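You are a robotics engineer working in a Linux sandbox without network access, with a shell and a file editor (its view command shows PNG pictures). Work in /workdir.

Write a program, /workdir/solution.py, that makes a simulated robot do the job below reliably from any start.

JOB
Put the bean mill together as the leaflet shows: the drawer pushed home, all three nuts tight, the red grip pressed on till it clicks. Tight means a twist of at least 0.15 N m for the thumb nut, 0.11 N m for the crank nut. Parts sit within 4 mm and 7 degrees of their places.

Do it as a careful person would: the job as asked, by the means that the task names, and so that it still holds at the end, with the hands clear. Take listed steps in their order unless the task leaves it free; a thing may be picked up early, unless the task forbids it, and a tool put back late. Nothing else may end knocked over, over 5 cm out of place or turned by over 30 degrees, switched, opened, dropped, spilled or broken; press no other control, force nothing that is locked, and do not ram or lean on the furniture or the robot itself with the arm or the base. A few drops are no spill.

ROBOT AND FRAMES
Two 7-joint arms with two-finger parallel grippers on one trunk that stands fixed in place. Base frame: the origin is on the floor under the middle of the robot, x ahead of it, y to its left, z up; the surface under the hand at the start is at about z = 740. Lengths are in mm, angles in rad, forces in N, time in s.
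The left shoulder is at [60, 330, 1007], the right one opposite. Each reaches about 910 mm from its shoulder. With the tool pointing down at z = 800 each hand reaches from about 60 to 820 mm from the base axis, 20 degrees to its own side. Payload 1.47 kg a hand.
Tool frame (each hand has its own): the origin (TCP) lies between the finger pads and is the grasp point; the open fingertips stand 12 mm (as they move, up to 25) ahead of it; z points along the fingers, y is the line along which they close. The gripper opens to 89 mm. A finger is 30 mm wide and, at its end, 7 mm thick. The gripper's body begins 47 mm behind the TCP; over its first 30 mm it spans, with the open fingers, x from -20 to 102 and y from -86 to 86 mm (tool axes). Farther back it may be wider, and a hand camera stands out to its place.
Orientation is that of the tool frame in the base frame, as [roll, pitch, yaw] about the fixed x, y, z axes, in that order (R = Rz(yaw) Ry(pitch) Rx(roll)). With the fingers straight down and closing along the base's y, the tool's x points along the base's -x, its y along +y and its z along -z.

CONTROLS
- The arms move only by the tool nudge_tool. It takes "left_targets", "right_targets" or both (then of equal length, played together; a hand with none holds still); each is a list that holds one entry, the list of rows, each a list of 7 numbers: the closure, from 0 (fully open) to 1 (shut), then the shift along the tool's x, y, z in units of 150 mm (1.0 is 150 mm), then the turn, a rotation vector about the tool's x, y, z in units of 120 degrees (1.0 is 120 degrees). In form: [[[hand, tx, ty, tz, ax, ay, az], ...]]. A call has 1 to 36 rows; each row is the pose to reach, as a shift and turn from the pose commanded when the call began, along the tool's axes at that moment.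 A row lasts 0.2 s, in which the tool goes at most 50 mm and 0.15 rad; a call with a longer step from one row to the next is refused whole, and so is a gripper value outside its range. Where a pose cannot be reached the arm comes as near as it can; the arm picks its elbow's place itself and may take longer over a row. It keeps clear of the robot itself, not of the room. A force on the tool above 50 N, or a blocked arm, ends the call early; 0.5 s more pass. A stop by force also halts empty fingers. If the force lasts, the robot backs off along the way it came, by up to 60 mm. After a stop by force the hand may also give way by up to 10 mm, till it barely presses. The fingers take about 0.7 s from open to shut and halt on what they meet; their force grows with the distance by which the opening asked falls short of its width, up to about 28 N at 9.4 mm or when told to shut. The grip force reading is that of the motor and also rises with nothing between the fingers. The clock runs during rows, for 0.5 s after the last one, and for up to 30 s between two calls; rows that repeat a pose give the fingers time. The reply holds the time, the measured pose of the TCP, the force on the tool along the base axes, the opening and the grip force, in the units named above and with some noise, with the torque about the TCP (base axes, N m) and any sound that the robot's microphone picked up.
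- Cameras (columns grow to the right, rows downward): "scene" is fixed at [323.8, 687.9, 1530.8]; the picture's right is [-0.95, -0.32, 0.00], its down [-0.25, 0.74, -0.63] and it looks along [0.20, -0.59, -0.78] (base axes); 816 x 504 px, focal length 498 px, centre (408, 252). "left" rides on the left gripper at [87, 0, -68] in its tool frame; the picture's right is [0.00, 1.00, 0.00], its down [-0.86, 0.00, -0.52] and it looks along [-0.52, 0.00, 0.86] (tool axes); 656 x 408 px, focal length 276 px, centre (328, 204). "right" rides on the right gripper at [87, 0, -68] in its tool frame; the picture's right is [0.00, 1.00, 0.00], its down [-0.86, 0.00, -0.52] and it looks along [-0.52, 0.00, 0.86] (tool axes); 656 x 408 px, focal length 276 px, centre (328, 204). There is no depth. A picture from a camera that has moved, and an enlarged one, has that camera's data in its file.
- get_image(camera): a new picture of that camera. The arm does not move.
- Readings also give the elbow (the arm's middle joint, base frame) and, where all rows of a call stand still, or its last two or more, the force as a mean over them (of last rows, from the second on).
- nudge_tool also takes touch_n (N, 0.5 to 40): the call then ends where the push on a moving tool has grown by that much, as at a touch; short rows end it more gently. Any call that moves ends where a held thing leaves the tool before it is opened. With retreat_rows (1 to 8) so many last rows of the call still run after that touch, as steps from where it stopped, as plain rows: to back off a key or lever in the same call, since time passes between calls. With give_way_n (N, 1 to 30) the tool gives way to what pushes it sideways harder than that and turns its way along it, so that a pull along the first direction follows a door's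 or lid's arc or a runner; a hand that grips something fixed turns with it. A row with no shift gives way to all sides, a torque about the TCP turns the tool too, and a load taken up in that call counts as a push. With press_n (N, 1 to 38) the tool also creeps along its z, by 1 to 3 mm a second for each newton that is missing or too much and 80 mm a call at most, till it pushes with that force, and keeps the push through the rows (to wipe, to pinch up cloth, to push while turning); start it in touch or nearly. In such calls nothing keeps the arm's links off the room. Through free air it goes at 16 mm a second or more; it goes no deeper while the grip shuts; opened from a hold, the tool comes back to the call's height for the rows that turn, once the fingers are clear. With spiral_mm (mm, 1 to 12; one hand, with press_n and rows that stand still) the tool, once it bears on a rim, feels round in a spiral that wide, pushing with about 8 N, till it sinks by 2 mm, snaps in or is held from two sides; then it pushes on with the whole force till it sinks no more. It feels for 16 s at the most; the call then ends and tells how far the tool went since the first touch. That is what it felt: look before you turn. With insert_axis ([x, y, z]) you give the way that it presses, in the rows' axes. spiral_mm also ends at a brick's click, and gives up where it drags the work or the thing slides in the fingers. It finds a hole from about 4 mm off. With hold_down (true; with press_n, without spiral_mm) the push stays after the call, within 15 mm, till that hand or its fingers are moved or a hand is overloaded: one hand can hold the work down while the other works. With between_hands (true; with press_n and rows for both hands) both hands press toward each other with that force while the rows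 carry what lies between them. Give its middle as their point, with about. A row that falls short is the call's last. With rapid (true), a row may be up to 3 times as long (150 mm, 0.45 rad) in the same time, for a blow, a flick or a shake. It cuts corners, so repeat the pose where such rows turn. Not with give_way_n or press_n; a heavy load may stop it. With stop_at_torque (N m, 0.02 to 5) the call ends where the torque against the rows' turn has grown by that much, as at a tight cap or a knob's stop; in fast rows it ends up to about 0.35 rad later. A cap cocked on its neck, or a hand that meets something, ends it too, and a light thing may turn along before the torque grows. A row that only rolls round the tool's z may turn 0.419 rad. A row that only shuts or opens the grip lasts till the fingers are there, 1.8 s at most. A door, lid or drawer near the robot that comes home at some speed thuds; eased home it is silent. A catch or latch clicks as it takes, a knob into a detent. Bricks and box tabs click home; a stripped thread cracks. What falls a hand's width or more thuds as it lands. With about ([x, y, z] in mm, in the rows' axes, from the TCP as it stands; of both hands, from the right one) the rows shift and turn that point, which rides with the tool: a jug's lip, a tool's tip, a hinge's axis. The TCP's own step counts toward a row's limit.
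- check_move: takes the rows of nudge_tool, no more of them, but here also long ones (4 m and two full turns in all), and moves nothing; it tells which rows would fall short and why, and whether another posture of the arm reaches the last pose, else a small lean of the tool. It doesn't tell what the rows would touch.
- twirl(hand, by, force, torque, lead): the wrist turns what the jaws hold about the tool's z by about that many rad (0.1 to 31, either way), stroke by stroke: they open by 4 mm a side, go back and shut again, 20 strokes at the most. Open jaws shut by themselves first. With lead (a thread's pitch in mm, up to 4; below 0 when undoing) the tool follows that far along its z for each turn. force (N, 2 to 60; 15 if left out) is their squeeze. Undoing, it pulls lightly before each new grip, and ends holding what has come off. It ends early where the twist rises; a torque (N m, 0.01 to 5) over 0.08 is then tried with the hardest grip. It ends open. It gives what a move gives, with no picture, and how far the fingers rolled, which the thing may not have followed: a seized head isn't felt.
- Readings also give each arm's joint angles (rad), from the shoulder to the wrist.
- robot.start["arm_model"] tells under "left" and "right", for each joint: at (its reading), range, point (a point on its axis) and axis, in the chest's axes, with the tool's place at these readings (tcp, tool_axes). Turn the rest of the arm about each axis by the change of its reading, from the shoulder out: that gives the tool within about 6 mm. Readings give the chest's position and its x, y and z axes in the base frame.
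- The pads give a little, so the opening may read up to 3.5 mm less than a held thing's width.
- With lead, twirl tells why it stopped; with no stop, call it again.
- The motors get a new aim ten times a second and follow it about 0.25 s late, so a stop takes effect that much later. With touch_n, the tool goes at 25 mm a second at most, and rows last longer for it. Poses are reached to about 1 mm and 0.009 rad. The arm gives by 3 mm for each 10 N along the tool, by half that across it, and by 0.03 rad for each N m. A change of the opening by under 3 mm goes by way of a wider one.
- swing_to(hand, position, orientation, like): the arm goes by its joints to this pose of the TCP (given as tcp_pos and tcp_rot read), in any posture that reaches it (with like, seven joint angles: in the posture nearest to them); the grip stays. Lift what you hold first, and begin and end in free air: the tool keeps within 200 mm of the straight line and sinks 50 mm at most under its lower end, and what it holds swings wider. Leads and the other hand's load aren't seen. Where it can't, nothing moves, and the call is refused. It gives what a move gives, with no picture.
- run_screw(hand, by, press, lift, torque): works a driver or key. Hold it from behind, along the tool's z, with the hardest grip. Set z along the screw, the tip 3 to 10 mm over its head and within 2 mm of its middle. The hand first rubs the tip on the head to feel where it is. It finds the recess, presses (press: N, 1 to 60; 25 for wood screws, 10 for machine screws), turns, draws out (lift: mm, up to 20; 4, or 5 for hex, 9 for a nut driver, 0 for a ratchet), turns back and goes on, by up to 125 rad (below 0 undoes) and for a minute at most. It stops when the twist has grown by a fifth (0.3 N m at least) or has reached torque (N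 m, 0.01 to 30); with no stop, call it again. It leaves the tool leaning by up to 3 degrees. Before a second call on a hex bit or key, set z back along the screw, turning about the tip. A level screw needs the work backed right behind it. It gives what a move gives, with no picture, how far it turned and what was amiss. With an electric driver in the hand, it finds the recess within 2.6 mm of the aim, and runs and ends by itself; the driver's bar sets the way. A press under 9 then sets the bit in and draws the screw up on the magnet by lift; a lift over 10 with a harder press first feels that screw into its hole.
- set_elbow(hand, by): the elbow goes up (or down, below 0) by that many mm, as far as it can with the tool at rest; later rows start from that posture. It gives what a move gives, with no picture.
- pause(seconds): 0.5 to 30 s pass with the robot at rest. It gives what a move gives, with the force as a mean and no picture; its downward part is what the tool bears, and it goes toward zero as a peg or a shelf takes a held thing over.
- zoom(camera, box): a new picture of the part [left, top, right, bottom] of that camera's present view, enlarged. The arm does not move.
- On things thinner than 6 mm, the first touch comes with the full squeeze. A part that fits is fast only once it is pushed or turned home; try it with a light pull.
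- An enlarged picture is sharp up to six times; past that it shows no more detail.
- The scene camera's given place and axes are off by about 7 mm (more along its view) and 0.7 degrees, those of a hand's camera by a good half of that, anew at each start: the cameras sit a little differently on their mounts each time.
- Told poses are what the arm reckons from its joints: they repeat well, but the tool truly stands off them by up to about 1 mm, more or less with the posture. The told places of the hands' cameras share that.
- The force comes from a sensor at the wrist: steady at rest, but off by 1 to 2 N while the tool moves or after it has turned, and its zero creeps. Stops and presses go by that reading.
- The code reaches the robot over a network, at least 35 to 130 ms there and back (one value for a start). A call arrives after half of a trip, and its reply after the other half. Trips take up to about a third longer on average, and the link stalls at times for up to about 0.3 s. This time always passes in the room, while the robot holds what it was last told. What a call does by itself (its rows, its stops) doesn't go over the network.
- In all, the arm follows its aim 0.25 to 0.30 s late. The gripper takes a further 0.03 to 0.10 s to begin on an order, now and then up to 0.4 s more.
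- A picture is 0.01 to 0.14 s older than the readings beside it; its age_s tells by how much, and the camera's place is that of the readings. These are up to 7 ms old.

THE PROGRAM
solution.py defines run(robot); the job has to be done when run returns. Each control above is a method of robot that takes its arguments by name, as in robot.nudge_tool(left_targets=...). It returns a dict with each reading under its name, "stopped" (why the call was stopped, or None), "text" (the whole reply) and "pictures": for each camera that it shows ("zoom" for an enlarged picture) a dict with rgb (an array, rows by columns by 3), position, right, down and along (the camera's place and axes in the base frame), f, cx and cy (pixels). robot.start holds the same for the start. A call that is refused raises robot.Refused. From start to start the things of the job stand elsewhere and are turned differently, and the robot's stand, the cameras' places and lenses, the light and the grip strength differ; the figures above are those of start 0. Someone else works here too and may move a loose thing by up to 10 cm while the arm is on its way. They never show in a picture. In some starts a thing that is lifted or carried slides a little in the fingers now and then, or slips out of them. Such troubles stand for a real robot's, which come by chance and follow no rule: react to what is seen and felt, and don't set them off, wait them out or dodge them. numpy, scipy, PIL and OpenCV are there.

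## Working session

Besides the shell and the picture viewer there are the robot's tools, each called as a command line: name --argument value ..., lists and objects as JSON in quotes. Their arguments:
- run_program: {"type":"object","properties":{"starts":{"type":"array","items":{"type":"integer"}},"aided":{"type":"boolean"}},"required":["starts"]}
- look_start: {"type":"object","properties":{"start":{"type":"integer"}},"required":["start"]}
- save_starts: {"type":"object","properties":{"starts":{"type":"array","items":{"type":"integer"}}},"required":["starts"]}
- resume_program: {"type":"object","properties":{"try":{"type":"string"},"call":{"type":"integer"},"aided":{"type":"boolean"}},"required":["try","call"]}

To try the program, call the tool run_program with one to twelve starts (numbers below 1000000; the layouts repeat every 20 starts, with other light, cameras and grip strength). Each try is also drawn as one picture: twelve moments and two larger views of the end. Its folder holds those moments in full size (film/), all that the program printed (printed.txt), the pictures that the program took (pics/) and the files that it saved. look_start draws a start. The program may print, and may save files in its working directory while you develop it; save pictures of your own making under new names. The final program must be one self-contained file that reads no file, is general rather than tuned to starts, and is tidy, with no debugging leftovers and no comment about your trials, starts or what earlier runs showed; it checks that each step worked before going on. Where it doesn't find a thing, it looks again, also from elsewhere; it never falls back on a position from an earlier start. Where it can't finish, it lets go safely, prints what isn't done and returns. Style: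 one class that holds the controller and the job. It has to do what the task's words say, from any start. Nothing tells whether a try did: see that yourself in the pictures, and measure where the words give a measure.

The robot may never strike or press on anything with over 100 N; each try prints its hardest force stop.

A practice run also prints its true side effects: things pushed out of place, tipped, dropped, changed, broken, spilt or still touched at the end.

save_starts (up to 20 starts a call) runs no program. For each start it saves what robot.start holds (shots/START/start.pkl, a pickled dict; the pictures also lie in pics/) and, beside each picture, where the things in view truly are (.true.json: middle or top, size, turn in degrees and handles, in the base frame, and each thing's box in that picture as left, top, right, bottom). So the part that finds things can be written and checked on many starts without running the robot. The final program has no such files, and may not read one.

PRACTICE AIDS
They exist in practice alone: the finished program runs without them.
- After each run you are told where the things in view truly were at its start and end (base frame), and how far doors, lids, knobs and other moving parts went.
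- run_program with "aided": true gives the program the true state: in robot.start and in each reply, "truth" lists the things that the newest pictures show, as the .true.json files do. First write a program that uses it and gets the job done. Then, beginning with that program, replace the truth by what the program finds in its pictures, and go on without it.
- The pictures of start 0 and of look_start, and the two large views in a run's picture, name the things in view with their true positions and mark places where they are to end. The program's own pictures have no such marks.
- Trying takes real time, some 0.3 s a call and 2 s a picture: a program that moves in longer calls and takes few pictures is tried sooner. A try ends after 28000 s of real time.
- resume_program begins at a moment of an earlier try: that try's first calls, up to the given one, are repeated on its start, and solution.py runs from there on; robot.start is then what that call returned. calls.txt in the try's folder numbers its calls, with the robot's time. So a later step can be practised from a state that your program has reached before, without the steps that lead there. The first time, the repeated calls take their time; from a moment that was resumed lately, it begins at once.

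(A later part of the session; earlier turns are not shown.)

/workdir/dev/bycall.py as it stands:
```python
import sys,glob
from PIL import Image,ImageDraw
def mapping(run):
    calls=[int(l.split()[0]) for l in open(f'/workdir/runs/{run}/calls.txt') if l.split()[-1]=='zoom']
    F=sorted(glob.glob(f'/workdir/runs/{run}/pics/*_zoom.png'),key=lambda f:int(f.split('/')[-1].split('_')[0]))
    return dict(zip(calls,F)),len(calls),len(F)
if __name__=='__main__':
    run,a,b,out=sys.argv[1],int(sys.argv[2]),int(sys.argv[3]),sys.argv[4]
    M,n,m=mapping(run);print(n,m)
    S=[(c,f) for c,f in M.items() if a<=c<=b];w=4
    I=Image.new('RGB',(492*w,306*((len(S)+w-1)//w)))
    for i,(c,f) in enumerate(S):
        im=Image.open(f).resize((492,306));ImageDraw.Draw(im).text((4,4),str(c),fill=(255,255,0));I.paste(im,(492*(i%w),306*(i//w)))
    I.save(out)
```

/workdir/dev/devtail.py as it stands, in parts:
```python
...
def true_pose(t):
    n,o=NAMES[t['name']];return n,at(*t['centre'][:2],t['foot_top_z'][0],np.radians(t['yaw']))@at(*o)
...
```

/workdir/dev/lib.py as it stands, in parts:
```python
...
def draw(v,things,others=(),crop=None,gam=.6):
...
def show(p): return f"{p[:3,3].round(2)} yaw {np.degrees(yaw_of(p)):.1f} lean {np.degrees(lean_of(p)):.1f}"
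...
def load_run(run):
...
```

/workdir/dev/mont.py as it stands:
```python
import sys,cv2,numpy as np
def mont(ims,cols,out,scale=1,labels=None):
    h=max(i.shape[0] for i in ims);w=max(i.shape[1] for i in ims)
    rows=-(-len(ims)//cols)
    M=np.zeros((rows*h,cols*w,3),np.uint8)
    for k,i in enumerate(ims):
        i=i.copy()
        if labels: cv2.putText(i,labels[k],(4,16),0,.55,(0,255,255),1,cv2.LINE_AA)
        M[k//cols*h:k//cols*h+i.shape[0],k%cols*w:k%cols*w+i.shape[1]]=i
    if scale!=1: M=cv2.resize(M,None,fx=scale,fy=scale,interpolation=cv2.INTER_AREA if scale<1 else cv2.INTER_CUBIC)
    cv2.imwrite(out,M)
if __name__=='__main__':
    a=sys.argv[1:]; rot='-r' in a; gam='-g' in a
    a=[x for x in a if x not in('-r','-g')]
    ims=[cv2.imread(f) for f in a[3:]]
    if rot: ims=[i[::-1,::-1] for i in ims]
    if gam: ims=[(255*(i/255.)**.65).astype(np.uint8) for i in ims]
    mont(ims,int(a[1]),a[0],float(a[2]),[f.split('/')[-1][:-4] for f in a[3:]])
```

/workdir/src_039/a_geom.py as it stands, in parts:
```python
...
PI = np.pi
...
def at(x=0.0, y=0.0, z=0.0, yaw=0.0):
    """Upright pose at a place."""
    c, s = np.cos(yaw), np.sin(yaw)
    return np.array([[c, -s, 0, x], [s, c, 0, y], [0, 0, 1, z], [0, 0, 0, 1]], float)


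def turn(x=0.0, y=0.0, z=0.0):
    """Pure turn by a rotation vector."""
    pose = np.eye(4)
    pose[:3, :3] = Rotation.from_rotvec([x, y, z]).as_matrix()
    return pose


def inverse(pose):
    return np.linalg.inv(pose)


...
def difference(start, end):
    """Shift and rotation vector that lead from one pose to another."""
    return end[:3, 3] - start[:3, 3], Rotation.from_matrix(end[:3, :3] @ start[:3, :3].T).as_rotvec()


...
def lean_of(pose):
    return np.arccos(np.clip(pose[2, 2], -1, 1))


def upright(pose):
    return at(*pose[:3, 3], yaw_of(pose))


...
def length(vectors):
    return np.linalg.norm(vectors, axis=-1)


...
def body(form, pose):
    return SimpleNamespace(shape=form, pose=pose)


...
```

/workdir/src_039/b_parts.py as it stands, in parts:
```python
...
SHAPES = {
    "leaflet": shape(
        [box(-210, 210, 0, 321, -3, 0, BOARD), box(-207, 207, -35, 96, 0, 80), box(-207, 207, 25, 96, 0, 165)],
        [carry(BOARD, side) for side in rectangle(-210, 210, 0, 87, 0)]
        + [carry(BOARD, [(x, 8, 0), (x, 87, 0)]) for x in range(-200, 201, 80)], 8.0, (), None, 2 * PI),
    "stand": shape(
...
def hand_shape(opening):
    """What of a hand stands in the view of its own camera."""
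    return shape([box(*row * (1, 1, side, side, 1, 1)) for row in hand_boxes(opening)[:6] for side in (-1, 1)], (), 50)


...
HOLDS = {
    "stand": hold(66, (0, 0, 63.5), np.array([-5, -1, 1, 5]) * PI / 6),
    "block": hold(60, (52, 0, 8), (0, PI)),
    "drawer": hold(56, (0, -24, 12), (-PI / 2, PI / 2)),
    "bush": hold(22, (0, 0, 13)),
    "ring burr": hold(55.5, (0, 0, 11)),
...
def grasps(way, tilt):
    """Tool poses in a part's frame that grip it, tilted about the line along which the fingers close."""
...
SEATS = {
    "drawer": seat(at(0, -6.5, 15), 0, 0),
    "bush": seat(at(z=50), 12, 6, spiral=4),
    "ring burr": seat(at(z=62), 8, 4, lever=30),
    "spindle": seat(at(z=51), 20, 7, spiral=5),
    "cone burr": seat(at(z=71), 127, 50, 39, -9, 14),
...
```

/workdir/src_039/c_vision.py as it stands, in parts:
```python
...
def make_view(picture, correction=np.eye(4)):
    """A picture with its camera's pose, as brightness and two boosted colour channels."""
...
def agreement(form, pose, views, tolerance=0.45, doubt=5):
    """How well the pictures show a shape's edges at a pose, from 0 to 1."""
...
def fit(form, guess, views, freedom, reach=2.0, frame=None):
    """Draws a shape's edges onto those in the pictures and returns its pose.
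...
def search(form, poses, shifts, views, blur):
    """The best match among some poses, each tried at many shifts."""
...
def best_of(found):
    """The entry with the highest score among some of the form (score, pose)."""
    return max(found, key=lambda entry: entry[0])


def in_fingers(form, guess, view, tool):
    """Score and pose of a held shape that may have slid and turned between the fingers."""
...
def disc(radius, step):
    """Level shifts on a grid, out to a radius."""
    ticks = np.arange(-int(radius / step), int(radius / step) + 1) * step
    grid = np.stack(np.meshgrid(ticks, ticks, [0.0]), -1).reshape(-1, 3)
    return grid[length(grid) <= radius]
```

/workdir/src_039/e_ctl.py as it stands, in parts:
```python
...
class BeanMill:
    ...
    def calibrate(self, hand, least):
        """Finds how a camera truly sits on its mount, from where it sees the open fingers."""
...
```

```bash
cd /workdir; d=runs/042_start154; grep -E "^  #(6[349]|7[0-9]|8[0-2]) " $d/log.txt | cut -c1-260; echo; sed -n '/#155 /,$p' $d/log.txt | grep -v -E "settle|close_on|set_aside|examine|found|look_around" | sed 's/TOUCH.*/TOUCH/' | cut -c1-170 | tail -32; for r in runs/036_* ; do echo -n "$r: "; grep -c "fit drawer in put_in_drawer" $r/log.txt; done | paste - - - -;  grep -h "put_in_drawer.*touch_n=4" runs/036_*/log.txt | cut -c1-130
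```

```text
  #63 t151 arch_to r [277.  223.8 821.4] w70.0 F[ 0.3  0.1 -0.5] J[ 0.6  0.7  0.7  1.6 -0.5  1.   0.6] e1203   
  #69 t165 arch_to r [409.   20.8 903.2] w56.0 F[ 0.1  0.  -0.4] J[-0.4  0.5  1.4  2.  -0.6  1.1 -1.8] e1251   
  #70 t167 lift_elbow r [408.8  21.  903.7] w56.0 F[-0.2  0.1 -0.6] by=200  
  #73 t175 arch_to r [281.1  31.6 846.3] w56.0 F[-0.1 -0.2 -0.5] J[ 0.3  0.1  0.8  2.4 -0.1  0.7 -2. ] e1297   
  #74 t178 put_in_drawer r [281.5  32.7 795.9] w56.0 F[ 0.1  0.  -0.8] touch_n=5  
  #76 t186 hover r [282.1  32.2 789.4] w56.0 F[-0.1  0.   0.1]   
  #77 t187 put_in_drawer r [294.3  31.6 789.3] w56.0 F[-0.4  0.2 -0.7] touch_n=4 stopped in row 6 (right hand): TOUCH 
  #78 t189 put_in_drawer r [281.5  31.7 789.2] w56.0 F[ 0.1  0.1 -0.6]   
  #80 t195 hover r [283.2  32.5 789. ] w56.0 F[ 0.5 -0.1  1.4]   
  #81 t196 settle r [281.7  31.7 788.8] w56.0 F[0.3 0.4 2.4]   
  #82 t198 put_in_drawer r [295.7  30.4 788.6] w56.0 F[-0.4 -0.1  1. ] touch_n=4 stopped in row 7 (right hand): TOUCH 

  #185 t481 arch_to l [ 339.7  142.  1085.1] w88.4 F[-0.2  0.6 -0.7] J[ 0.1 -0.6  0.4  2.2  0.2  1.4  0.4] e1275   
  #187 t483 arch_to l [ 340.4   32.  1085. ] w88.4 F[-0.2  0.6 -0.7] J[ 0.1 -0.4  0.6  2.   0.2  1.4  0.7] e1294   
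  #189 t486 arch_to l [ 340.6  -77.5 1084.3] w88.4 F[-0.1  0.8 -0.6] J[ 0.1  0.   0.9  1.7 -0.1  1.4  1. ] e1300   
 plan drawer 0.0s right cost 1.5 tilt 0.00 goal [304.3  27.8 755. ] yaw -93.7 lean 0.0
  #191 t492 arch_to l [ 348.7  440.2 1080.7] w88.4 F[-0.1  0.7 -0.6] J[-0.1 -0.6 -0.2  2.2 -0.1  1.5 -0.3] e1280   
  #192 t499 arch_to r [258.8 149.4 821.6] w70.4 F[0.2 0.2 0.3] J[ 0.6  0.4  0.6  2.  -0.3  0.8 -0.1] e1257   
 fit drawer in measure_part pics [59] ok 0.42 moved [0.6 0.5 0. ] [ 0.   0.  -0.7] -> [257.4 125.6 740. ] yaw 174.8 lean 0.0
  #196 t503 open_to r [259.4 149.5 774.2] w56.0 F[-0.1  0.1  0. ]   
  #197 t505 pick_up r [259.4 149.5 805. ] w56.0 F[ 0.2  0.  -0.9] touch_n=14  
  #198 t511 arch_to r [410.2  21.5 896.3] w56.0 F[ 0.  -0.1 -0.4] J[ 0.   0.2  0.8  2.  -0.2  0.9 -2.2] e1284   
 fit stand in measure_stand pics [60] ok 0.53 moved [1.9 1.  0. ] [ 0.   0.  -0.4] -> [402.5  22.6 740. ] yaw -94.1 lean 0.0
 fit drawer in put_in_drawer pics [61] SLID 0.30 moved [-0.6 -0.7 -0.6] [-0.5  2.4  0.2] -> [433.5  19.4 861.4] yaw -93.5 lean 2.5
  #201 t521 arch_to r [281.9  31.3 849.3] w56.0 F[-0.4 -0.2 -0.5] J[ 0.1  0.   0.9  2.4 -0.1  0.7 -2. ] e1299   
  #202 t524 put_in_drawer r [281.6  31.8 797.5] w56.0 F[ 0.1  0.2 -0.9] touch_n=5  
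 fit drawer in put_in_drawer pics [62] SLID 0.46 moved [1.2 0.2 3.3] [ 1.  -4.1  0.2] -> [307.6  30.1 767.1] yaw -93.9 lean 4.4
  #204 t532 hover r [283.7  32.4 790. ] w56.0 F[-0.1 -0.1  2. ]   
  #207 t537 put_in_drawer r [301.6  29.5 788.6] w56.0 F[0.6 0.5 2.4] touch_n=4 stopped in row 9 (right hand): TOUCH
  #208 t538 put_in_drawer r [284.4  31.5 788.6] w56.0 F[ 1.1 -0.5  3.7]   
 fit drawer in put_in_drawer pics [63] same 0.37 moved [-0.5  0.5 -0.3] [-0. -0.  0.] -> [307.6  29.5 756.1] yaw -94.4 lean 0.1
  #210 t547 hover r [283.9  31.3 788.6] w56.0 F[ 0.5 -0.8  3.9]   
  #211 t550 put_in_drawer r [329.5  28.2 788.5] w56.0 F[-1.7  0.5  3.5] touch_n=4  
  #212 t552 put_in_drawer r [329.6  27.9 788.5] w56.0 F[ 0.2 -0.4  1.4] touch_n=3 stopped in row 2 (right hand): TOUCH
  #213 t553 open_to r [330.6  28.5 788.9] w65.2 F[ 0.1  0.1 -0.1]   
  #214 t554 let_go r [330.1  28.4 834.2] w65.2 F[ 0.3  0.  -0.2]   
SAVED 214
=== STEP 4 put_loads_aside real 725
  #215 t555 free_hands r [330.6  28.2 844. ] w65.2 F[ 0.5 -0.2  0.4]   
SAVED 215
=== STEP 5 withdraw real 726
  #216 t561 arch_to r [ 346.2 -330.9 1032.3] w65.2 F[ 0.6  0.5 -0.2] J[-0.6 -0.7  0.4  2.4  0.3  1.4 -1. ] e1256   
  #217 t564 arch_to r [ 350.5 -440.1 1080.1] w65.2 F[ 0.5  0.3 -0.2] J[-0.9 -0.6  0.4  2.2  0.2  1.5 -0.6] e1274   
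!! The bean mill is assembled. 
runs/036_start119: 2	runs/036_start121: 2	runs/036_start122: 2	runs/036_start124: 2
runs/036_start125: 4	runs/036_start126: 2	runs/036_start127: 2	runs/036_start128: 2
runs/036_start129: 2	runs/036_start130: 2	runs/036_start131: 2	runs/036_start132: 2
  #55 t137 put_in_drawer l [490.3  94.5 789.6] w56.1 F[ 0.1  0.1 -0.8] touch_n=4  
  #73 t172 put_in_drawer l [480.3 111.2 790. ] w55.9 F[ 0.  -0.3 -0.1] touch_n=4  
  #71 t182 put_in_drawer l [455.6  33.1 790.8] w56.0 F[ 0.1 -0.3 -1. ] touch_n=4  
  #56 t143 put_in_drawer l [498.5 164.  790.1] w56.0 F[-0.1  0.2 -0.7] touch_n=4  
  #72 t171 put_in_drawer l [390.3 -52.3 792.7] w55.9 F[-0.3  0.  -0.8] touch_n=4 stopped in row 5 (left hand): TOUCH 
  #77 t184 put_in_drawer l [390.3 -52.4 792.4] w55.9 F[-0.7  0.  -0.8] touch_n=4 stopped in row 5 (left hand): TOUCH 
  #81 t196 put_in_drawer l [431.  -53.2 790.2] w55.9 F[ 0.3  1.4 -0.5] touch_n=4  
  #82 t188 put_in_drawer l [633.5  84.1 790.5] w56.0 F[ 0.   0.2 -0.8] touch_n=4  
  #60 t145 put_in_drawer l [339.4  49.8 791.5] w56.1 F[-0.2 -0.3 -0.5] touch_n=4  
  #93 t224 put_in_drawer l [470.8   5.1 792.1] w56.0 F[ 0.1  0.1 -0.7] touch_n=4  
  #56 t139 put_in_drawer r [487.8  87.9 789.2] w56.2 F[ 0.2 -0.5  0.2] touch_n=4  
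  #59 t138 put_in_drawer l [442.1 104.8 790.9] w55.9 F[ 0.  -0.1 -0.4] touch_n=4  
  #72 t173 put_in_drawer l [504.3  46.1 790.1] w56.0 F[-0.1  0.2 -0.8] touch_n=4  
  #57 t142 put_in_drawer l [386.9  45.1 791.2] w56.0 F[ 0.  -0.1 -1. ] touch_n=4  
```

```bash
cd /workdir/dev; python3 bycall.py 042_start154 71 92 /tmp/a.png
```

```text
63 63
```

View /tmp/a.png

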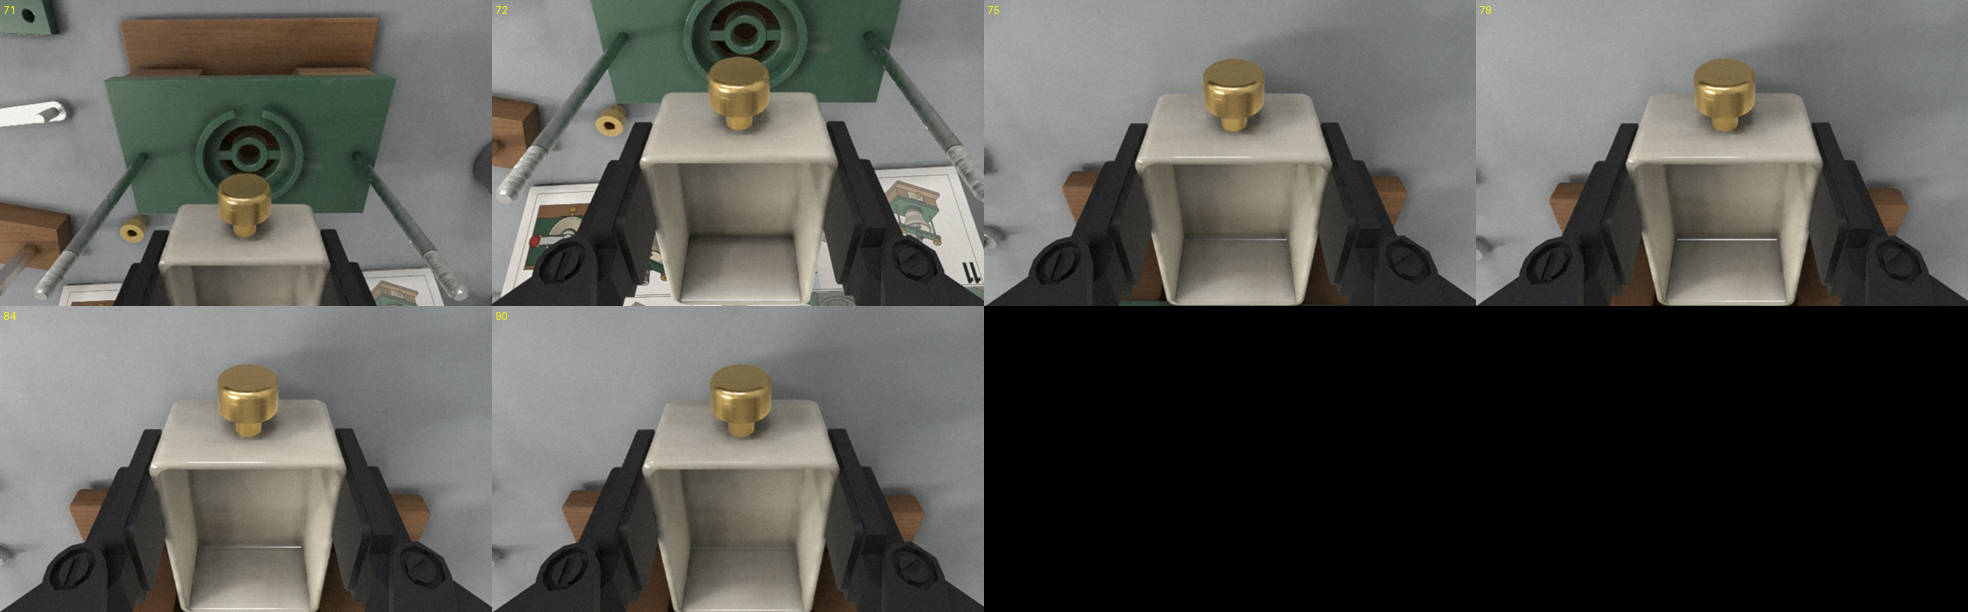

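```bash
cd /workdir/dev; cat > x54.py <<'E'
exec(open('lib.py').read())
from bycall import mapping
run='040_start147';M,_,_=mapping(run)
start=pickle.load(open('/workdir/shots/147/start.pkl','rb'))
def raw(c):
    f=M[c];p=json.load(open(f[:-4]+'.json'));p['rgb']=cv2.imread(f)[...,::-1];return p
class Off(BeanMill):
    def look(self,hand,*a):
        v=make_view(raw(self.queue.pop(0)),self.correction[hand]);v.hand=hand;return v
    def tool(self,hand):
        return self.T if hasattr(self,'T') else super().tool(hand)
m=Off(SimpleNamespace(start=start))
for hand,q in (('right',[8,9]),('left',[12,13])):
    m.queue=list(q);m.T=make_view(raw(q[0])).camera@inverse(m.told_mount[hand]);print(m.T[:3,3],m.calibrate(hand,.55),difference(np.eye(4),m.correction[hand]))
print([c for c in M if 190<c<312 or 450<c<480])
def pic(c,w=88.4):
    v=make_view(raw(c),m.correction['left']);v.hand='left';v.tool=make_view(raw(c)).camera@inverse(m.told_mount['left']);v.covers=[body(hand_shape(w),v.tool)];return v
S=at(413.6,50,740,-PI/2);st=SHAPES['stand'];B=SHAPES['bridge'];SP=SHAPES['spindle']
if __name__=='__main__':
  for cs in ([206],[260],[263,267,269],[465,467,473]):
    vs=[pic(c,31 if c<261 else 88.4) for c in cs if c in M]
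    for v in vs: v.covers+=[body(SHAPES['hopper'],S@at(z=82)),body(B,S@at(z=140)),body(SHAPES['auger'],S@at(z=99)),body(SHAPES['cone burr'],S@at(z=71))]
    s0=fit(st,search(st,[S@at(yaw=a) for a in(-.02,0,.02)],disc(10,.7),vs,.6),vs,(3,3,0,0,0,.02),1)
    s=fit(st,s0,vs,(3,3,3,0,0,.02),2)
    for q in (s0,s):
        b=fit(B,search(B,[q@at(z=140+z) for z in range(-2,30)],disc(B.radius/22,.6),vs,.5),vs,(.4,.4,2,0,0,.03),.8)
        print(cs,show(q),f'{agreement(st,q,vs):.2f}','bridge',show(inverse(q)@b),f'{agreement(B,b,vs):.2f}')
E
python3 x54.py
```

```text
[ 522.46 -188.13 1086.02] True (array([3.25, 2.37, 0.87]), array([-0.,  0.,  0.]))
[ 520.53  290.73 1084.84] True (array([ 0.47, -0.39,  3.25]), array([-0.  , -0.  ,  0.01]))
[191, 192, 198, 200, 206, 207, 209, 210, 218, 223, 231, 237, 245, 250, 260, 263, 265, 267, 269, 275, 284, 286, 288, 290, 292, 294, 296, 302, 303, 305, 306, 454, 465, 467, 469, 471, 473, 475, 477]
[206] [411.   49.7 740. ] yaw -90.7 lean 0.0 0.27 bridge [ -0.5  -3.8 137.2] yaw 1.3 lean 0.0 0.13
[206] [412.3  49.2 740.5] yaw -89.4 lean 0.0 0.30 bridge [  0.6  -3.7 137.6] yaw 1.4 lean 0.0 0.10
[260] [414.6  49.2 740. ] yaw -90.6 lean 0.0 0.69 bridge [  0.9   0.  140.4] yaw -0.2 lean 0.0 0.44
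[260] [414.6  49.2 739.1] yaw -90.6 lean 0.0 0.69 bridge [  0.9   0.1 141.4] yaw -0.2 lean 0.0 0.44
[263, 267, 269] [413.6  52.8 740. ] yaw -90.4 lean 0.0 0.62 bridge [  1.9   0.3 139.4] yaw -0.4 lean 0.0 0.39
[263, 267, 269] [413.5  52.8 739.1] yaw -90.4 lean 0.0 0.62 bridge [  1.9   0.4 140.3] yaw -0.4 lean 0.0 0.38
[465, 467, 473] [413.8  52.8 740. ] yaw -90.5 lean 0.0 0.67 bridge [  1.5  -0.8 141.5] yaw -0.1 lean 0.0 0.50
[465, 467, 473] [413.8  52.8 739.7] yaw -90.5 lean 0.0 0.67 bridge [  1.5  -0.8 141.8] yaw -0.1 lean 0.0 0.50
```

```bash
cd /workdir/dev; cat > x55.py <<'E'
__name__='x';exec(open('x54.py').read())
T=json.load(open('/workdir/shots/147/pics/000_scene.true.json'));T=T if isinstance(T,list) else T.get('things',T)
print([show(true_pose(t)[1]) for t in T if t['name']=='mill stand'])
ims=[]
for c in [c for c in M if 180<c<212]+[260,302]:
    v=pic(c,22);v.covers+=[body(SHAPES['hopper'],S@at(z=82))]*(c>195)
    s0=fit(st,search(st,[S@at(yaw=a) for a in np.linspace(-.045,.045,7)],disc(8,.6),[v],.5),[v],(3,3,0,0,0,.02),.8)
    print(c,v.tool[:3,3].round(),show(s0),f'{agreement(st,s0,[v]):.2f}')
    if c in (206,260,302): ims.append(draw(v,[(st,s0)]))
cv2.imwrite('/tmp/a.png',np.hstack(ims))
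E
python3 x55.py
```

```text
[ 522.46 -188.13 1086.02] True (array([3.25, 2.37, 0.87]), array([-0.,  0.,  0.]))
[ 520.53  290.73 1084.84] True (array([ 0.47, -0.39,  3.25]), array([-0.  , -0.  ,  0.01]))
[191, 192, 198, 200, 206, 207, 209, 210, 218, 223, 231, 237, 245, 250, 260, 263, 265, 267, 269, 275, 284, 286, 288, 290, 292, 294, 296, 302, 303, 305, 306, 454, 465, 467, 469, 471, 473, 475, 477]
['[413.  50. 740.] yaw -90.0 lean 0.0']
182 [466. 273. 859.] [411.2  52.5 740. ] yaw -90.9 lean 0.0 0.18
188 [ 325.   51. 1031.] [411.2  52.8 740. ] yaw -90.3 lean 0.0 0.28
189 [ 326.   52. 1031.] [411.2  52.4 740. ] yaw -90.4 lean 0.0 0.25
191 [ 385.   89. 1031.] [410.2  53.8 740. ] yaw -88.9 lean 0.0 0.16
192 [ 385.   88. 1031.] [412.1  52.8 740. ] yaw -90.4 lean 0.0 0.20
198 [ 389.   79. 1035.] [411.3  52.8 740. ] yaw -90.1 lean 0.0 0.39
200 [251.  19. 825.] [412.9  51.2 740. ] yaw -91.7 lean 0.0 0.59
206 [374. 113. 988.] [411.2  49.2 740. ] yaw -91.9 lean 0.0 0.22
207 [374. 113. 988.] [416.9  57.2 740. ] yaw -87.4 lean 0.0 0.08
209 [411.  44. 988.] [419.1  54.2 740. ] yaw -87.4 lean 0.0 0.02
210 [411.  45. 988.] [414.1  49.8 740. ] yaw -90.4 lean 0.0 0.44
260 [414.  49. 999.] [414.6  49.2 740. ] yaw -90.6 lean 0.0 0.48
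302 [379. 121. 989.] [414.   49.3 740. ] yaw -90.6 lean 0.0 0.30
```

View /tmp/a.png

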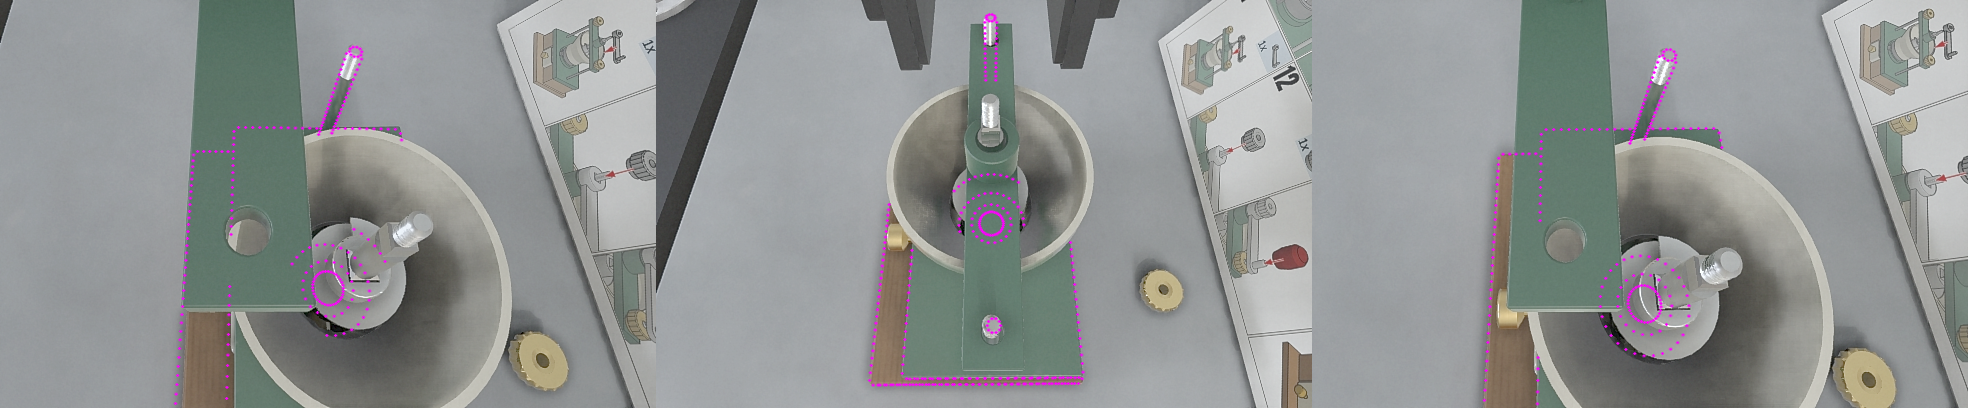

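```bash
cd /workdir/dev; cat > x56.py <<'E'
exec(open('lib.py').read())
st=SHAPES['stand'];B=SHAPES['bridge'];SP=SHAPES['spindle']
def refit(form,pose,views,freedom,radius,guesses,margin=.015):
    P=[fit(form,pose,views,freedom,1.0),fit(form,search(form,guesses,disc(radius,.6),views,.5),views,freedom,.8)]
    return best_of([(agreement(form,p,views)-margin*n,p) for n,p in enumerate(P)])
def d(a,b): x,r=difference(a,b);return f"{length(x):.1f}/{np.degrees(r[2]):+.1f}"
def tip(s,p): return (inverse(s)@p@at(z=147))[:2,3].round(1)
for run in sorted(glob.glob('/workdir/runs/'+sys.argv[1]+'_*')):
    try: E,view0,fits,_=load_run(run)
    except Exception as e: print(run,'skip');continue
    def view(n):
        v=view0(n);v.covers[0]=body(hand_shape(E[n]['width']),E[n]['tool']);return v
    H=[i for i,f in enumerate(fits) if f['name']=='bridge' and f['where']=='measure_height']
    if not H: continue
    h=fits[H[0]];i=max(i for i in range(H[0]) if fits[i]['where']=='measure_stand');s=fits[i];sp=fits[i+1];ld=fits[i+3]
    G=lambda p:[p@at(yaw=a) for a in np.linspace(-.045,.045,7)]
    ref=refit(st,s['pose'],[view(h['pics'][0])],(3,3,0,0,0,.02),8,G(s['pose']))
    two=refit(st,s['pose'],[view(s['pics'][0]),view(ld['pics'][0])],(3,3,0,0,0,.02),8,G(s['pose']))
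    L=lambda p,r:[upright(p)@turn(*t/147) for t in disc(r,1.3)];F=(.5,.5,.5,.02,.02,.05)
    t=time.time();wide=refit(SP,sp['before'],[view(n) for n in sp['pics']],F,1,L(sp['before'],22));t=time.time()-t
    up=upright(fits[i+2]['pose']);thr=refit(SP,up,[view(h['pics'][0])],F,1,L(up,22))
    print(run[-12:],'one',d(ref[1],s['pose']),'two',d(ref[1],two[1]),f'{two[0]:.2f}','| spindle',tip(s['pose'],sp['pose']),tip(s['pose'],wide[1]),f'{wide[0]:.2f} {t:.0f}s','| through',tip(s['pose'],thr[1]),f'{thr[0]:.2f}',flush=True)
E
export OMP_NUM_THREADS=1; (timeout 280 python3 x56.py 036 > /tmp/o1.txt 2>&1 &  timeout 280 python3 x56.py 030 > /tmp/o2.txt 2>&1; wait); cat /tmp/o1.txt /tmp/o2.txt
```

```text
Traceback (most recent call last):
  File "/workdir/dev/x56.py", line 17, in <module>
    ref=refit(st,s['pose'],[view(h['pics'][0])],(3,3,0,0,0,.02),8,G(s['pose']))
                            ~~~~^^^^^^^^^^^^^^
  File "/workdir/dev/x56.py", line 12, in view
    v=view0(n);v.covers[0]=body(hand_shape(E[n]['width']),E[n]['tool']);return v
  File "<string>", line 41, in view
TypeError: 'int' object is not subscriptable
Traceback (most recent call last):
  File "/workdir/dev/x56.py", line 17, in <module>
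    ref=refit(st,s['pose'],[view(h['pics'][0])],(3,3,0,0,0,.02),8,G(s['pose']))
                            ~~~~^^^^^^^^^^^^^^
  File "/workdir/dev/x56.py", line 12, in view
    v=view0(n);v.covers[0]=body(hand_shape(E[n]['width']),E[n]['tool']);return v
  File "<string>", line 41, in view
TypeError: 'int' object is not subscriptable
```

```bash
cd /workdir/dev; sed -i 's/v=view0(n);v.covers\[0\]/v=view0(E[n]);v.covers[0]/' x56.py
export OMP_NUM_THREADS=1; (timeout 280 python3 x56.py 036 > /tmp/o1.txt 2>&1 &  timeout 280 python3 x56.py 030 > /tmp/o2.txt 2>&1; wait); cat /tmp/o1.txt /tmp/o2.txt
```

```text
036_start119 one 0.8/+0.0 two 0.4/+0.2 0.66 | spindle [0.  0.1] [0.  0.1] 0.52 13s | through [-0.   0.5] 0.50
036_start121 one 0.1/+0.0 two 0.0/-0.0 0.60 | spindle [ 0.8 -0.2] [ 0.8 -0.2] 0.49 15s | through [-0.4 -0.3] 0.29
036_start122 one 0.7/-0.0 two 0.3/-0.1 0.72 | spindle [-0.6 -0. ] [-0.6 -0. ] 0.50 14s | through [-1.   0.1] 0.48
036_start124 one 0.3/+0.1 two 0.3/+0.3 0.63 | spindle [0.5 0.1] [0.5 0.1] 0.49 12s | through [ 0.3 -0.3] 0.52
036_start125 one 0.3/+0.0 two 0.3/+0.1 0.66 | spindle [0.  0.6] [0.  0.6] 0.46 10s | through [0.1 0. ] 0.49
036_start126 one 0.5/-0.1 two 0.4/-0.0 0.71 | spindle [ 0.6 -1. ] [ 0.6 -1. ] 0.51 14s | through [ 0.3 -0.7] 0.55
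036_start127 one 0.0/-0.2 two 0.1/-0.2 0.68 | spindle [0.7 0.1] [0.7 0.1] 0.49 13s | through [0.9 0.1] 0.50
036_start128 one 0.3/+0.0 two 0.3/+0.3 0.65 | spindle [ 0.5 -1.4] [ 0.5 -1.4] 0.49 13s | through [-0.2 -0.7] 0.55
036_start129 one 0.4/+0.0 two 0.2/+0.1 0.72 | spindle [0.5 0.6] [0.5 0.6] 0.52 13s | through [-0.1 -0.3] 0.49
036_start130 one 0.5/+0.0 two 0.2/+0.2 0.64 | spindle [-1.2  0.2] [-1.2  0.2] 0.44 13s | through [-0.7  0.3] 0.47
036_start131 one 0.2/+0.1 two 0.3/+0.0 0.69 | spindle [ 0.1 -0.5] [ 0.1 -0.5] 0.50 13s | through [1.8 0.2] 0.55
036_start132 one 0.1/+0.1 two 0.2/+0.0 0.65 | spindle [1.  0.5] [1.  0.5] 0.48 13s | through [ 0.6 -0.3] 0.53
030_start100 one 0.6/-0.1 two 0.6/+0.0 0.59 | spindle [-1.2 -0.8] [-1.2 -0.8] 0.49 14s | through [0.5 0.3] 0.45
030_start101 one 0.8/-0.1 two 0.9/-0.1 0.64 | spindle [0.3 0.3] [0.3 0.3] 0.52 14s | through [ 0.1 -0.1] 0.29
030_start102 one 0.4/-0.0 two 0.3/+0.0 0.67 | spindle [-1.1  0.2] [-1.1  0.2] 0.48 14s | through [-0.7 -0. ] 0.51
030_start103 one 0.6/-0.2 two 0.5/-0.1 0.71 | spindle [1.4 0.4] [1.4 0.4] 0.50 12s | through [1.6 0.2] 0.49
030_start104 one 0.6/-0.2 two 0.2/-0.0 0.67 | spindle [ 0.8 -0.2] [ 0.8 -0.2] 0.42 10s | through [0.5 0.2] 0.48
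030_start105 one 0.4/-0.2 two 0.0/+0.0 0.68 | spindle [-0.6  0.3] [-0.6  0.3] 0.51 15s | through [-0.7  0.3] 0.56
030_start106 one 0.6/+0.3 two 0.3/+0.2 0.67 | spindle [-0.6 -0.7] [-0.6 -0.7] 0.52 13s | through [ 0.1 -0. ] 0.52
030_start108 one 0.4/-0.2 two 0.3/-0.2 0.65 | spindle [ 0.7 -0.4] [ 0.7 -0.4] 0.50 12s | through [0.9 0.2] 0.53
030_start109 one 0.3/-0.1 two 0.2/-0.0 0.60 | spindle [ 0.7 -0.5] [ 0.7 -0.5] 0.46 13s | through [-0.3 -1.2] 0.45
030_start110 one 0.5/+0.2 two 0.4/+0.2 0.59 | spindle [-0.4 -0.4] [-0.4 -0.4] 0.52 13s | through [-0.4 -0.2] 0.49
030_start111 one 0.1/-0.1 two 0.1/-0.1 0.70 | spindle [ 0.8 -0.2] [ 0.8 -0.2] 0.46 12s | through [ 0.6 -0.2] 0.54
```

```bash
cd /workdir/dev; cat > x57.py <<'E'
__name__='x';exec(open('x54.py').read())
exec(open('x56.py').read().split('\n',1)[1].split('for run')[0])
G=lambda p:[p@at(yaw=a) for a in np.linspace(-.045,.045,7)]
L=lambda p,r:[upright(p)@turn(*t/147) for t in disc(r,1.8)];F=(.5,.5,.5,.02,.02,.05)
def inner(s): return [body(SHAPES[n],s@SEATS[n].pose) for n in ('hopper','auger','cone burr','ring burr','drawer')]
def held(c):
    v=pic(c,21.6);g=best_of([in_fingers(B,v.tool@inverse(g),v,v.tool) for g in grasps(HOLDS['bridge'],0)[:1]])[1];return inverse(v.tool)@g
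def hp(c,g,s):
    v=pic(c,21.6);v.covers+=inner(s)+[body(B,v.tool@g)];return v
S0=at(411.3,52.8,740,-PI/2)
for a,b,c,e in ((206,207,209,210),(302,303,305,306)):
    g=held(e);one=refit(st,S0,[hp(a,g,S0)],(3,3,0,0,0,.02),8,G(S0));two=refit(st,one[1],[hp(a,g,S0),hp(e,g,one[1])],(3,3,0,0,0,.02),8,G(one[1]));s=two[1]
    print('one',show(one[1]),round(one[0],2),'two',show(s),round(two[0],2))
    for r in (9,27):
        sp=refit(SP,s@at(z=51),[hp(b,g,s),hp(c,g,s)],F,1,L(s@at(z=51),r));print(r,tip(s,sp[1]),round(sp[0],2))
for cs in ([260],[263],[267],[269],[263,267,269],[465],[467],[469],[471],[473],[475],[471,473,475]):
    vs=[pic(c,31 if c<261 else 88.4) for c in cs]
    for v in vs: v.covers+=inner(S)+[body(B,S@at(z=140))]
    s=refit(st,S,vs,(3,3,0,0,0,.02),8,G(S))[1];o=[]
    for r in (2,27):
        sp=refit(SP,s@at(z=51),vs,F,1,L(s@at(z=51),r));o+=[tip(s,sp[1]),round(sp[0],2)]
    print(cs,*o)
E
python3 x57.py | tail -n +4
```

```text
one [413.6  49.9 740. ] yaw -90.3 lean 0.0 0.5 two [413.8  49.8 740. ] yaw -90.3 lean 0.0 0.69
9 [-0.5 -0.7] 0.47
27 [-0.5 -0.7] 0.47
one [414.1  49.4 740. ] yaw -90.6 lean 0.0 0.56 two [414.   49.4 740. ] yaw -90.6 lean 0.0 0.65
9 [ 0.5 -1.3] 0.45
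27 [ 0.5 -1.3] 0.45
[260] [ 0.2 -0.6] 0.48 [ 0.2 -0.6] 0.48
[263] [ 2.2 -0.3] 0.35 [ 2.2 -0.3] 0.35
[267] [ 1.8 -0.4] 0.35 [ 1.8 -0.4] 0.35
[269] [ 0.3 -0.5] 0.47 [ 0.3 -0.5] 0.47
[263, 267, 269] [ 2.3 -0.1] 0.33 [ 2.3 -0.1] 0.33
[465] [ 1.7 -0.8] 0.11 [-2.1 12.7] 0.32
[467] [-0.3  1. ] 0.07 [ -3.9 -14. ] 0.14
[469] [ 0.4 -1. ] 0.11 [ 8.6 12.7] 0.33
[471] [ 0.3 -1.4] 0.11 [ 1.7 25.6] 0.3
[473] [-0.1  1. ] 0.09 [-12.5 -10.2] 0.16
[475] [ 1.6 -0.7] 0.12 [-0.2 25.6] 0.26
[471, 473, 475] [ 1.2 -0.6] 0.09 [ 1.7 25.2] 0.22
```

```bash
cd /workdir/dev; cat > x58.py <<'E'
exec(open('x57.py').read().split('for a,b,c,e')[0])
s=at(413.9,49.6,740,np.radians(-90.4));ims=[]
print(sorted(M)[60:100])
for c in (207,209,210,218,303,305,306,314):
    v=pic(c,21.6);print(c,show(v.tool),(v.tool[:3,2]).round(3))
    T=[(SP,s@at(z=51))]
    if c in(210,218,306,314):
        sc,b=in_fingers(B,v.tool@inverse(grasps(HOLDS['bridge'],0)[0]),v,v.tool);print('   bridge',show(inverse(s)@b),round(sc,2),'grasp',(inverse(v.tool)@b)[:3,3].round(1));T.append((B,b))
    im=draw(v,T);cv2.putText(im,str(c),(5,20),0,.7,(0,255,255),2);ims.append(cv2.resize(im,(492,306),interpolation=cv2.INTER_AREA))
cv2.imwrite('/tmp/a.png',np.vstack([np.hstack(ims[:4]),np.hstack(ims[4:])]))
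E
python3 x58.py | tail -n +4; sed -n '200,262p' ../runs/040_start147/calls.txt | awk '{printf "%s:%s:%s ", $1,$2,substr($4,1,1)}'
```

```text
[182, 188, 189, 191, 192, 198, 200, 206, 207, 209, 210, 218, 223, 231, 237, 245, 250, 260, 263, 265, 267, 269, 275, 284, 286, 288, 290, 292, 294, 296, 302, 303, 305, 306, 314, 321, 327, 336, 342, 350]
207 [373.7 112.5 987.6] yaw -90.6 lean 179.9 [ 0. -0. -1.]
209 [411.1  44.  987.9] yaw -91.0 lean 179.8 [ 0. -0. -1.]
210 [411.3  44.6 988.4] yaw -91.1 lean 179.8 [ 0.  0. -1.]
   bridge [  5.5  -2.5 216.6] yaw 179.0 lean 0.4 0.44 grasp [ 0.5  0.1 31.8]
218 [409.7  44.6 941.7] yaw -90.6 lean 179.8 [ 0.  0. -1.]
   bridge [  7.   -4.2 171.1] yaw 179.4 lean 0.3 0.44 grasp [ 2.   0.1 30.6]
303 [378.9 120.5 988.9] yaw -90.6 lean 179.6 [ 0.01  0.   -1.  ]
305 [416.8  55.8 988.8] yaw -90.6 lean 179.7 [ 0.01  0.   -1.  ]
306 [416.8  55.8 988.8] yaw -90.6 lean 179.6 [ 0.01  0.   -1.  ]
   bridge [  0.3   2.2 198.5] yaw 179.4 lean 5.9 0.25 grasp [ 6.7  1.  50.3]
314 [410.2  50.6 967.5] yaw -90.7 lean 179.7 [ 0.    0.01 -1.  ]
   bridge [  5.5  -3.9 184.5] yaw 179.9 lean 6.1 0.22 grasp [ 6.7  0.2 42.9]
200:451.6:z 201:452.6:n 202:454.7:n 203:456.1:n 204:458.0:n 205:461.8:n 206:461.9:z 207:462.2:z 208:464.3:n 209:464.4:z 210:467.9:z 211:480.6:n 212:481.6:n 213:482.7:n 214:483.7:n 215:489.0:n 216:506.2:n 217:507.3:n 218:507.4:z 219:521.6:n 220:523.8:n 221:541.0:n 222:542.1:n 223:542.2:z 224:555.6:n 225:556.6:n 226:557.7:n 227:558.7:n 228:560.9:n 229:578.1:n 230:579.2:n 231:579.3:z 232:593.2:n 233:594.3:n 234:596.3:n 235:613.5:n 236:614.6:n 237:614.7:z 238:627.5:n 239:628.6:n 240:629.6:n 241:630.7:n 242:632.8:n 243:650.0:n 244:651.1:n 245:651.2:z 246:663.1:n 247:664.4:n 248:679.0:n 249:680.0:n 250:680.2:z 251:694.0:n 252:695.1:n 253:696.1:n 254:697.2:n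 255:698.2:n 256:699.3:n 257:705.8:n 258:707.1:n 259:708.9:n 260:709.0:z 261:710.5:n 262:715.3:n 
```

View /tmp/a.png

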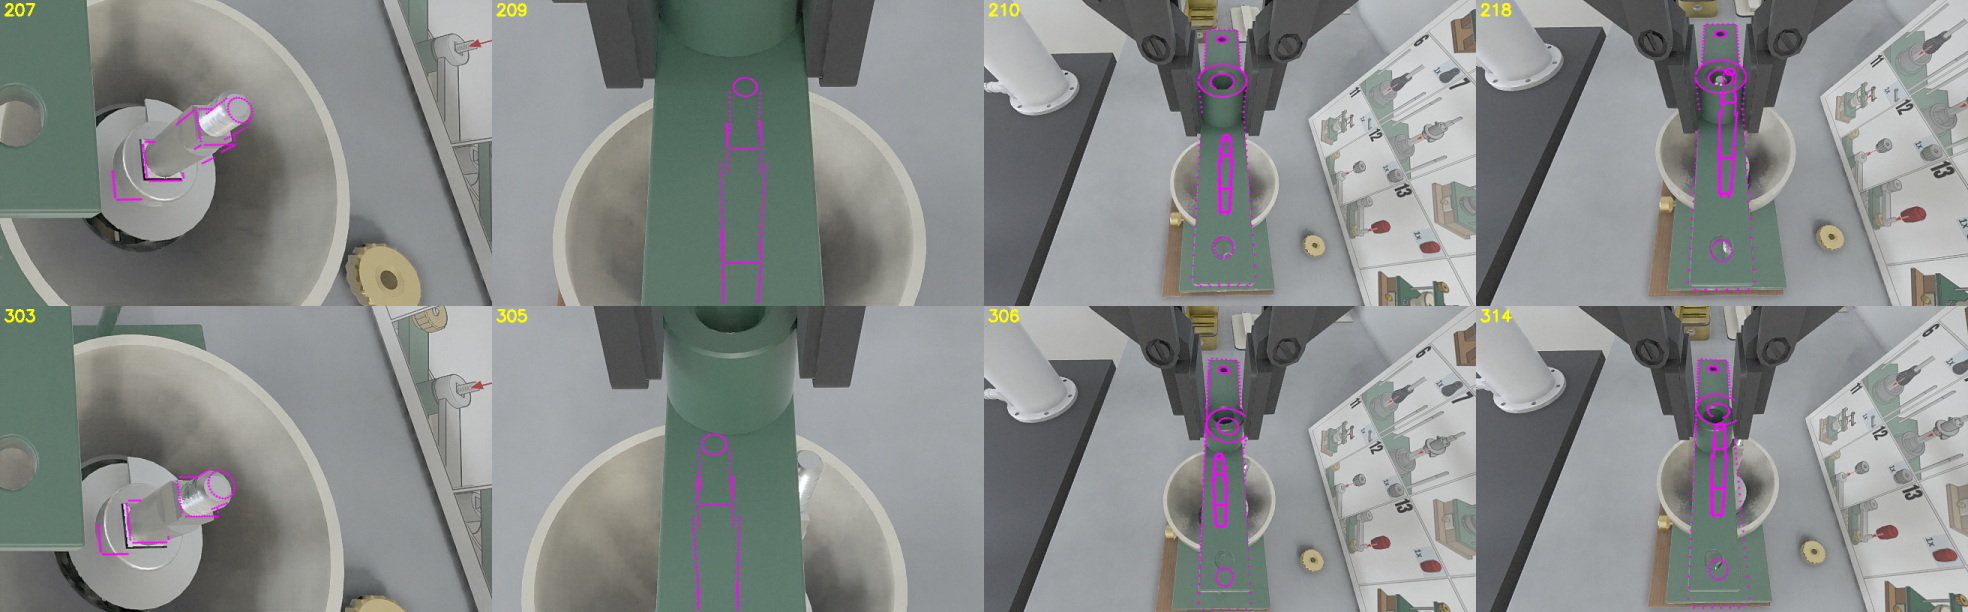

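```bash
cd /workdir/dev; cat > x59.py <<'E'
exec(open('x57.py').read().split('for a,b,c,e')[0])
g0=inverse(grasps(HOLDS['bridge'],0)[0]);print('nominal',g0[:3,3])
if sys.argv[1]=='a':
  for c in (206,210,218,250,302,306,314,412):
    v=pic(c,21.6)
    C=[]
    for z in range(-3,30,3):
        P=[v.tool@at(z=z)@at(z=18)@turn(y=a)@at(z=-18)@g0 for a in np.linspace(-.15,.15,11)]
        p=fit(B,search(B,P,np.arange(-8,8.1,.5)[:,None]*v.tool[:3,0],[v],.6),[v],(2,.3,2,.01,.03,.02),1,v.tool@at(z=18));C.append((agreement(B,p,[v],.3),p))
    sc,b=best_of(C);s2,b2=in_fingers(B,v.tool@g0,v,v.tool)
    print(c,'best',((inverse(v.tool)@b)-g0)[:3,3].round(1),f'lean {np.degrees(lean_of(b)):.1f} {sc:.2f}','in_fingers',((inverse(v.tool)@b2)-g0)[:3,3].round(1),f'{np.degrees(lean_of(b2)):.1f} {s2:.2f}',np.array([c[0] for c in C]))
else:
  for S0 in (at(411.3,52.8,740,-PI/2),at(412,52,740,np.radians(-90.5))):
   for z in (0,4,8):
    g=at(z=z)@g0;one=refit(st,S0,[hp(206,g,S0)],(3,3,0,0,0,.02),8,G(S0));two=refit(st,one[1],[hp(206,g,S0),hp(210,g,one[1])],(3,3,0,0,0,.02),8,G(one[1]))
    print(z,'one',show(one[1]),round(one[0],2),'two',show(two[1]),round(two[0],2))
E
export OMP_NUM_THREADS=1; (python3 x59.py a > /tmp/o1.txt 2>&1 & python3 x59.py b > /tmp/o2.txt 2>&1; wait); tail -n +4 /tmp/o1.txt /tmp/o2.txt
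```

```text
==> /tmp/o1.txt <==
nominal [ 0.    0.   28.13]
206 best [0.4 0.1 3.2] lean 1.3 0.63 in_fingers [0.4 0.9 2.5] 7.9 0.62 [0.58 0.62 0.63 0.62 0.56 0.36 0.41 0.21 0.19 0.16 0.12]
210 best [0.5 0.1 3.6] lean 0.3 0.45 in_fingers [0.5 0.1 3.7] 0.4 0.44 [0.31 0.43 0.45 0.44 0.38 0.35 0.19 0.17 0.15 0.15 0.14]
218 best [0.5 0.1 3.4] lean 0.2 0.45 in_fingers [2.  0.1 2.4] 0.3 0.44 [0.22 0.44 0.45 0.44 0.38 0.24 0.23 0.16 0.15 0.15 0.17]
250 best [0.2 0.  7. ] lean 0.3 0.37 in_fingers [0.2 0.1 7.1] 0.2 0.34 [0.16 0.18 0.31 0.37 0.34 0.31 0.28 0.23 0.24 0.18 0.13]
302 best [ 0.4  0.  21.7] lean 1.9 0.65 in_fingers [1.4 0.8 4.3] 23.0 0.46 [0.24 0.13 0.16 0.29 0.35 0.34 0.56 0.65 0.65 0.64 0.64]
306 best [ 0.3  0.1 23.5] lean 0.2 0.44 in_fingers [ 6.7  1.  22.2] 5.9 0.25 [0.14 0.13 0.16 0.14 0.17 0.2  0.26 0.36 0.43 0.44 0.39]
314 best [ 0.3  0.1 23.4] lean 0.1 0.44 in_fingers [ 6.7  0.2 14.8] 6.1 0.22 [0.15 0.15 0.13 0.17 0.2  0.2  0.27 0.4  0.44 0.44 0.4 ]
412 best [-0.1 -0.  23.1] lean 5.3 0.43 in_fingers [ 1.7 -0.8  6.8] 4.1 0.24 [0.14 0.12 0.13 0.14 0.17 0.17 0.28 0.36 0.42 0.43 0.38]

==> /tmp/o2.txt <==
nominal [ 0.    0.   28.13]
0 one [413.6  49.9 740. ] yaw -90.3 lean 0.0 0.49 two [413.8  49.8 740. ] yaw -90.3 lean 0.0 0.68
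4 one [413.6  49.9 740. ] yaw -90.3 lean 0.0 0.49 two [413.8  49.8 740. ] yaw -90.3 lean 0.0 0.68
8 one [410.7  46.  740. ] yaw -91.1 lean 0.0 0.45 two [413.8  49.8 740. ] yaw -90.2 lean 0.0 0.62
0 one [413.6  49.8 740. ] yaw -90.3 lean 0.0 0.49 two [413.8  49.8 740. ] yaw -90.3 lean 0.0 0.68
4 one [413.6  49.7 740. ] yaw -90.3 lean 0.0 0.48 two [413.8  49.8 740. ] yaw -90.3 lean 0.0 0.68
8 one [410.9  45.6 740. ] yaw -90.9 lean 0.0 0.44 two [413.8  49.8 740. ] yaw -90.2 lean 0.0 0.62
```

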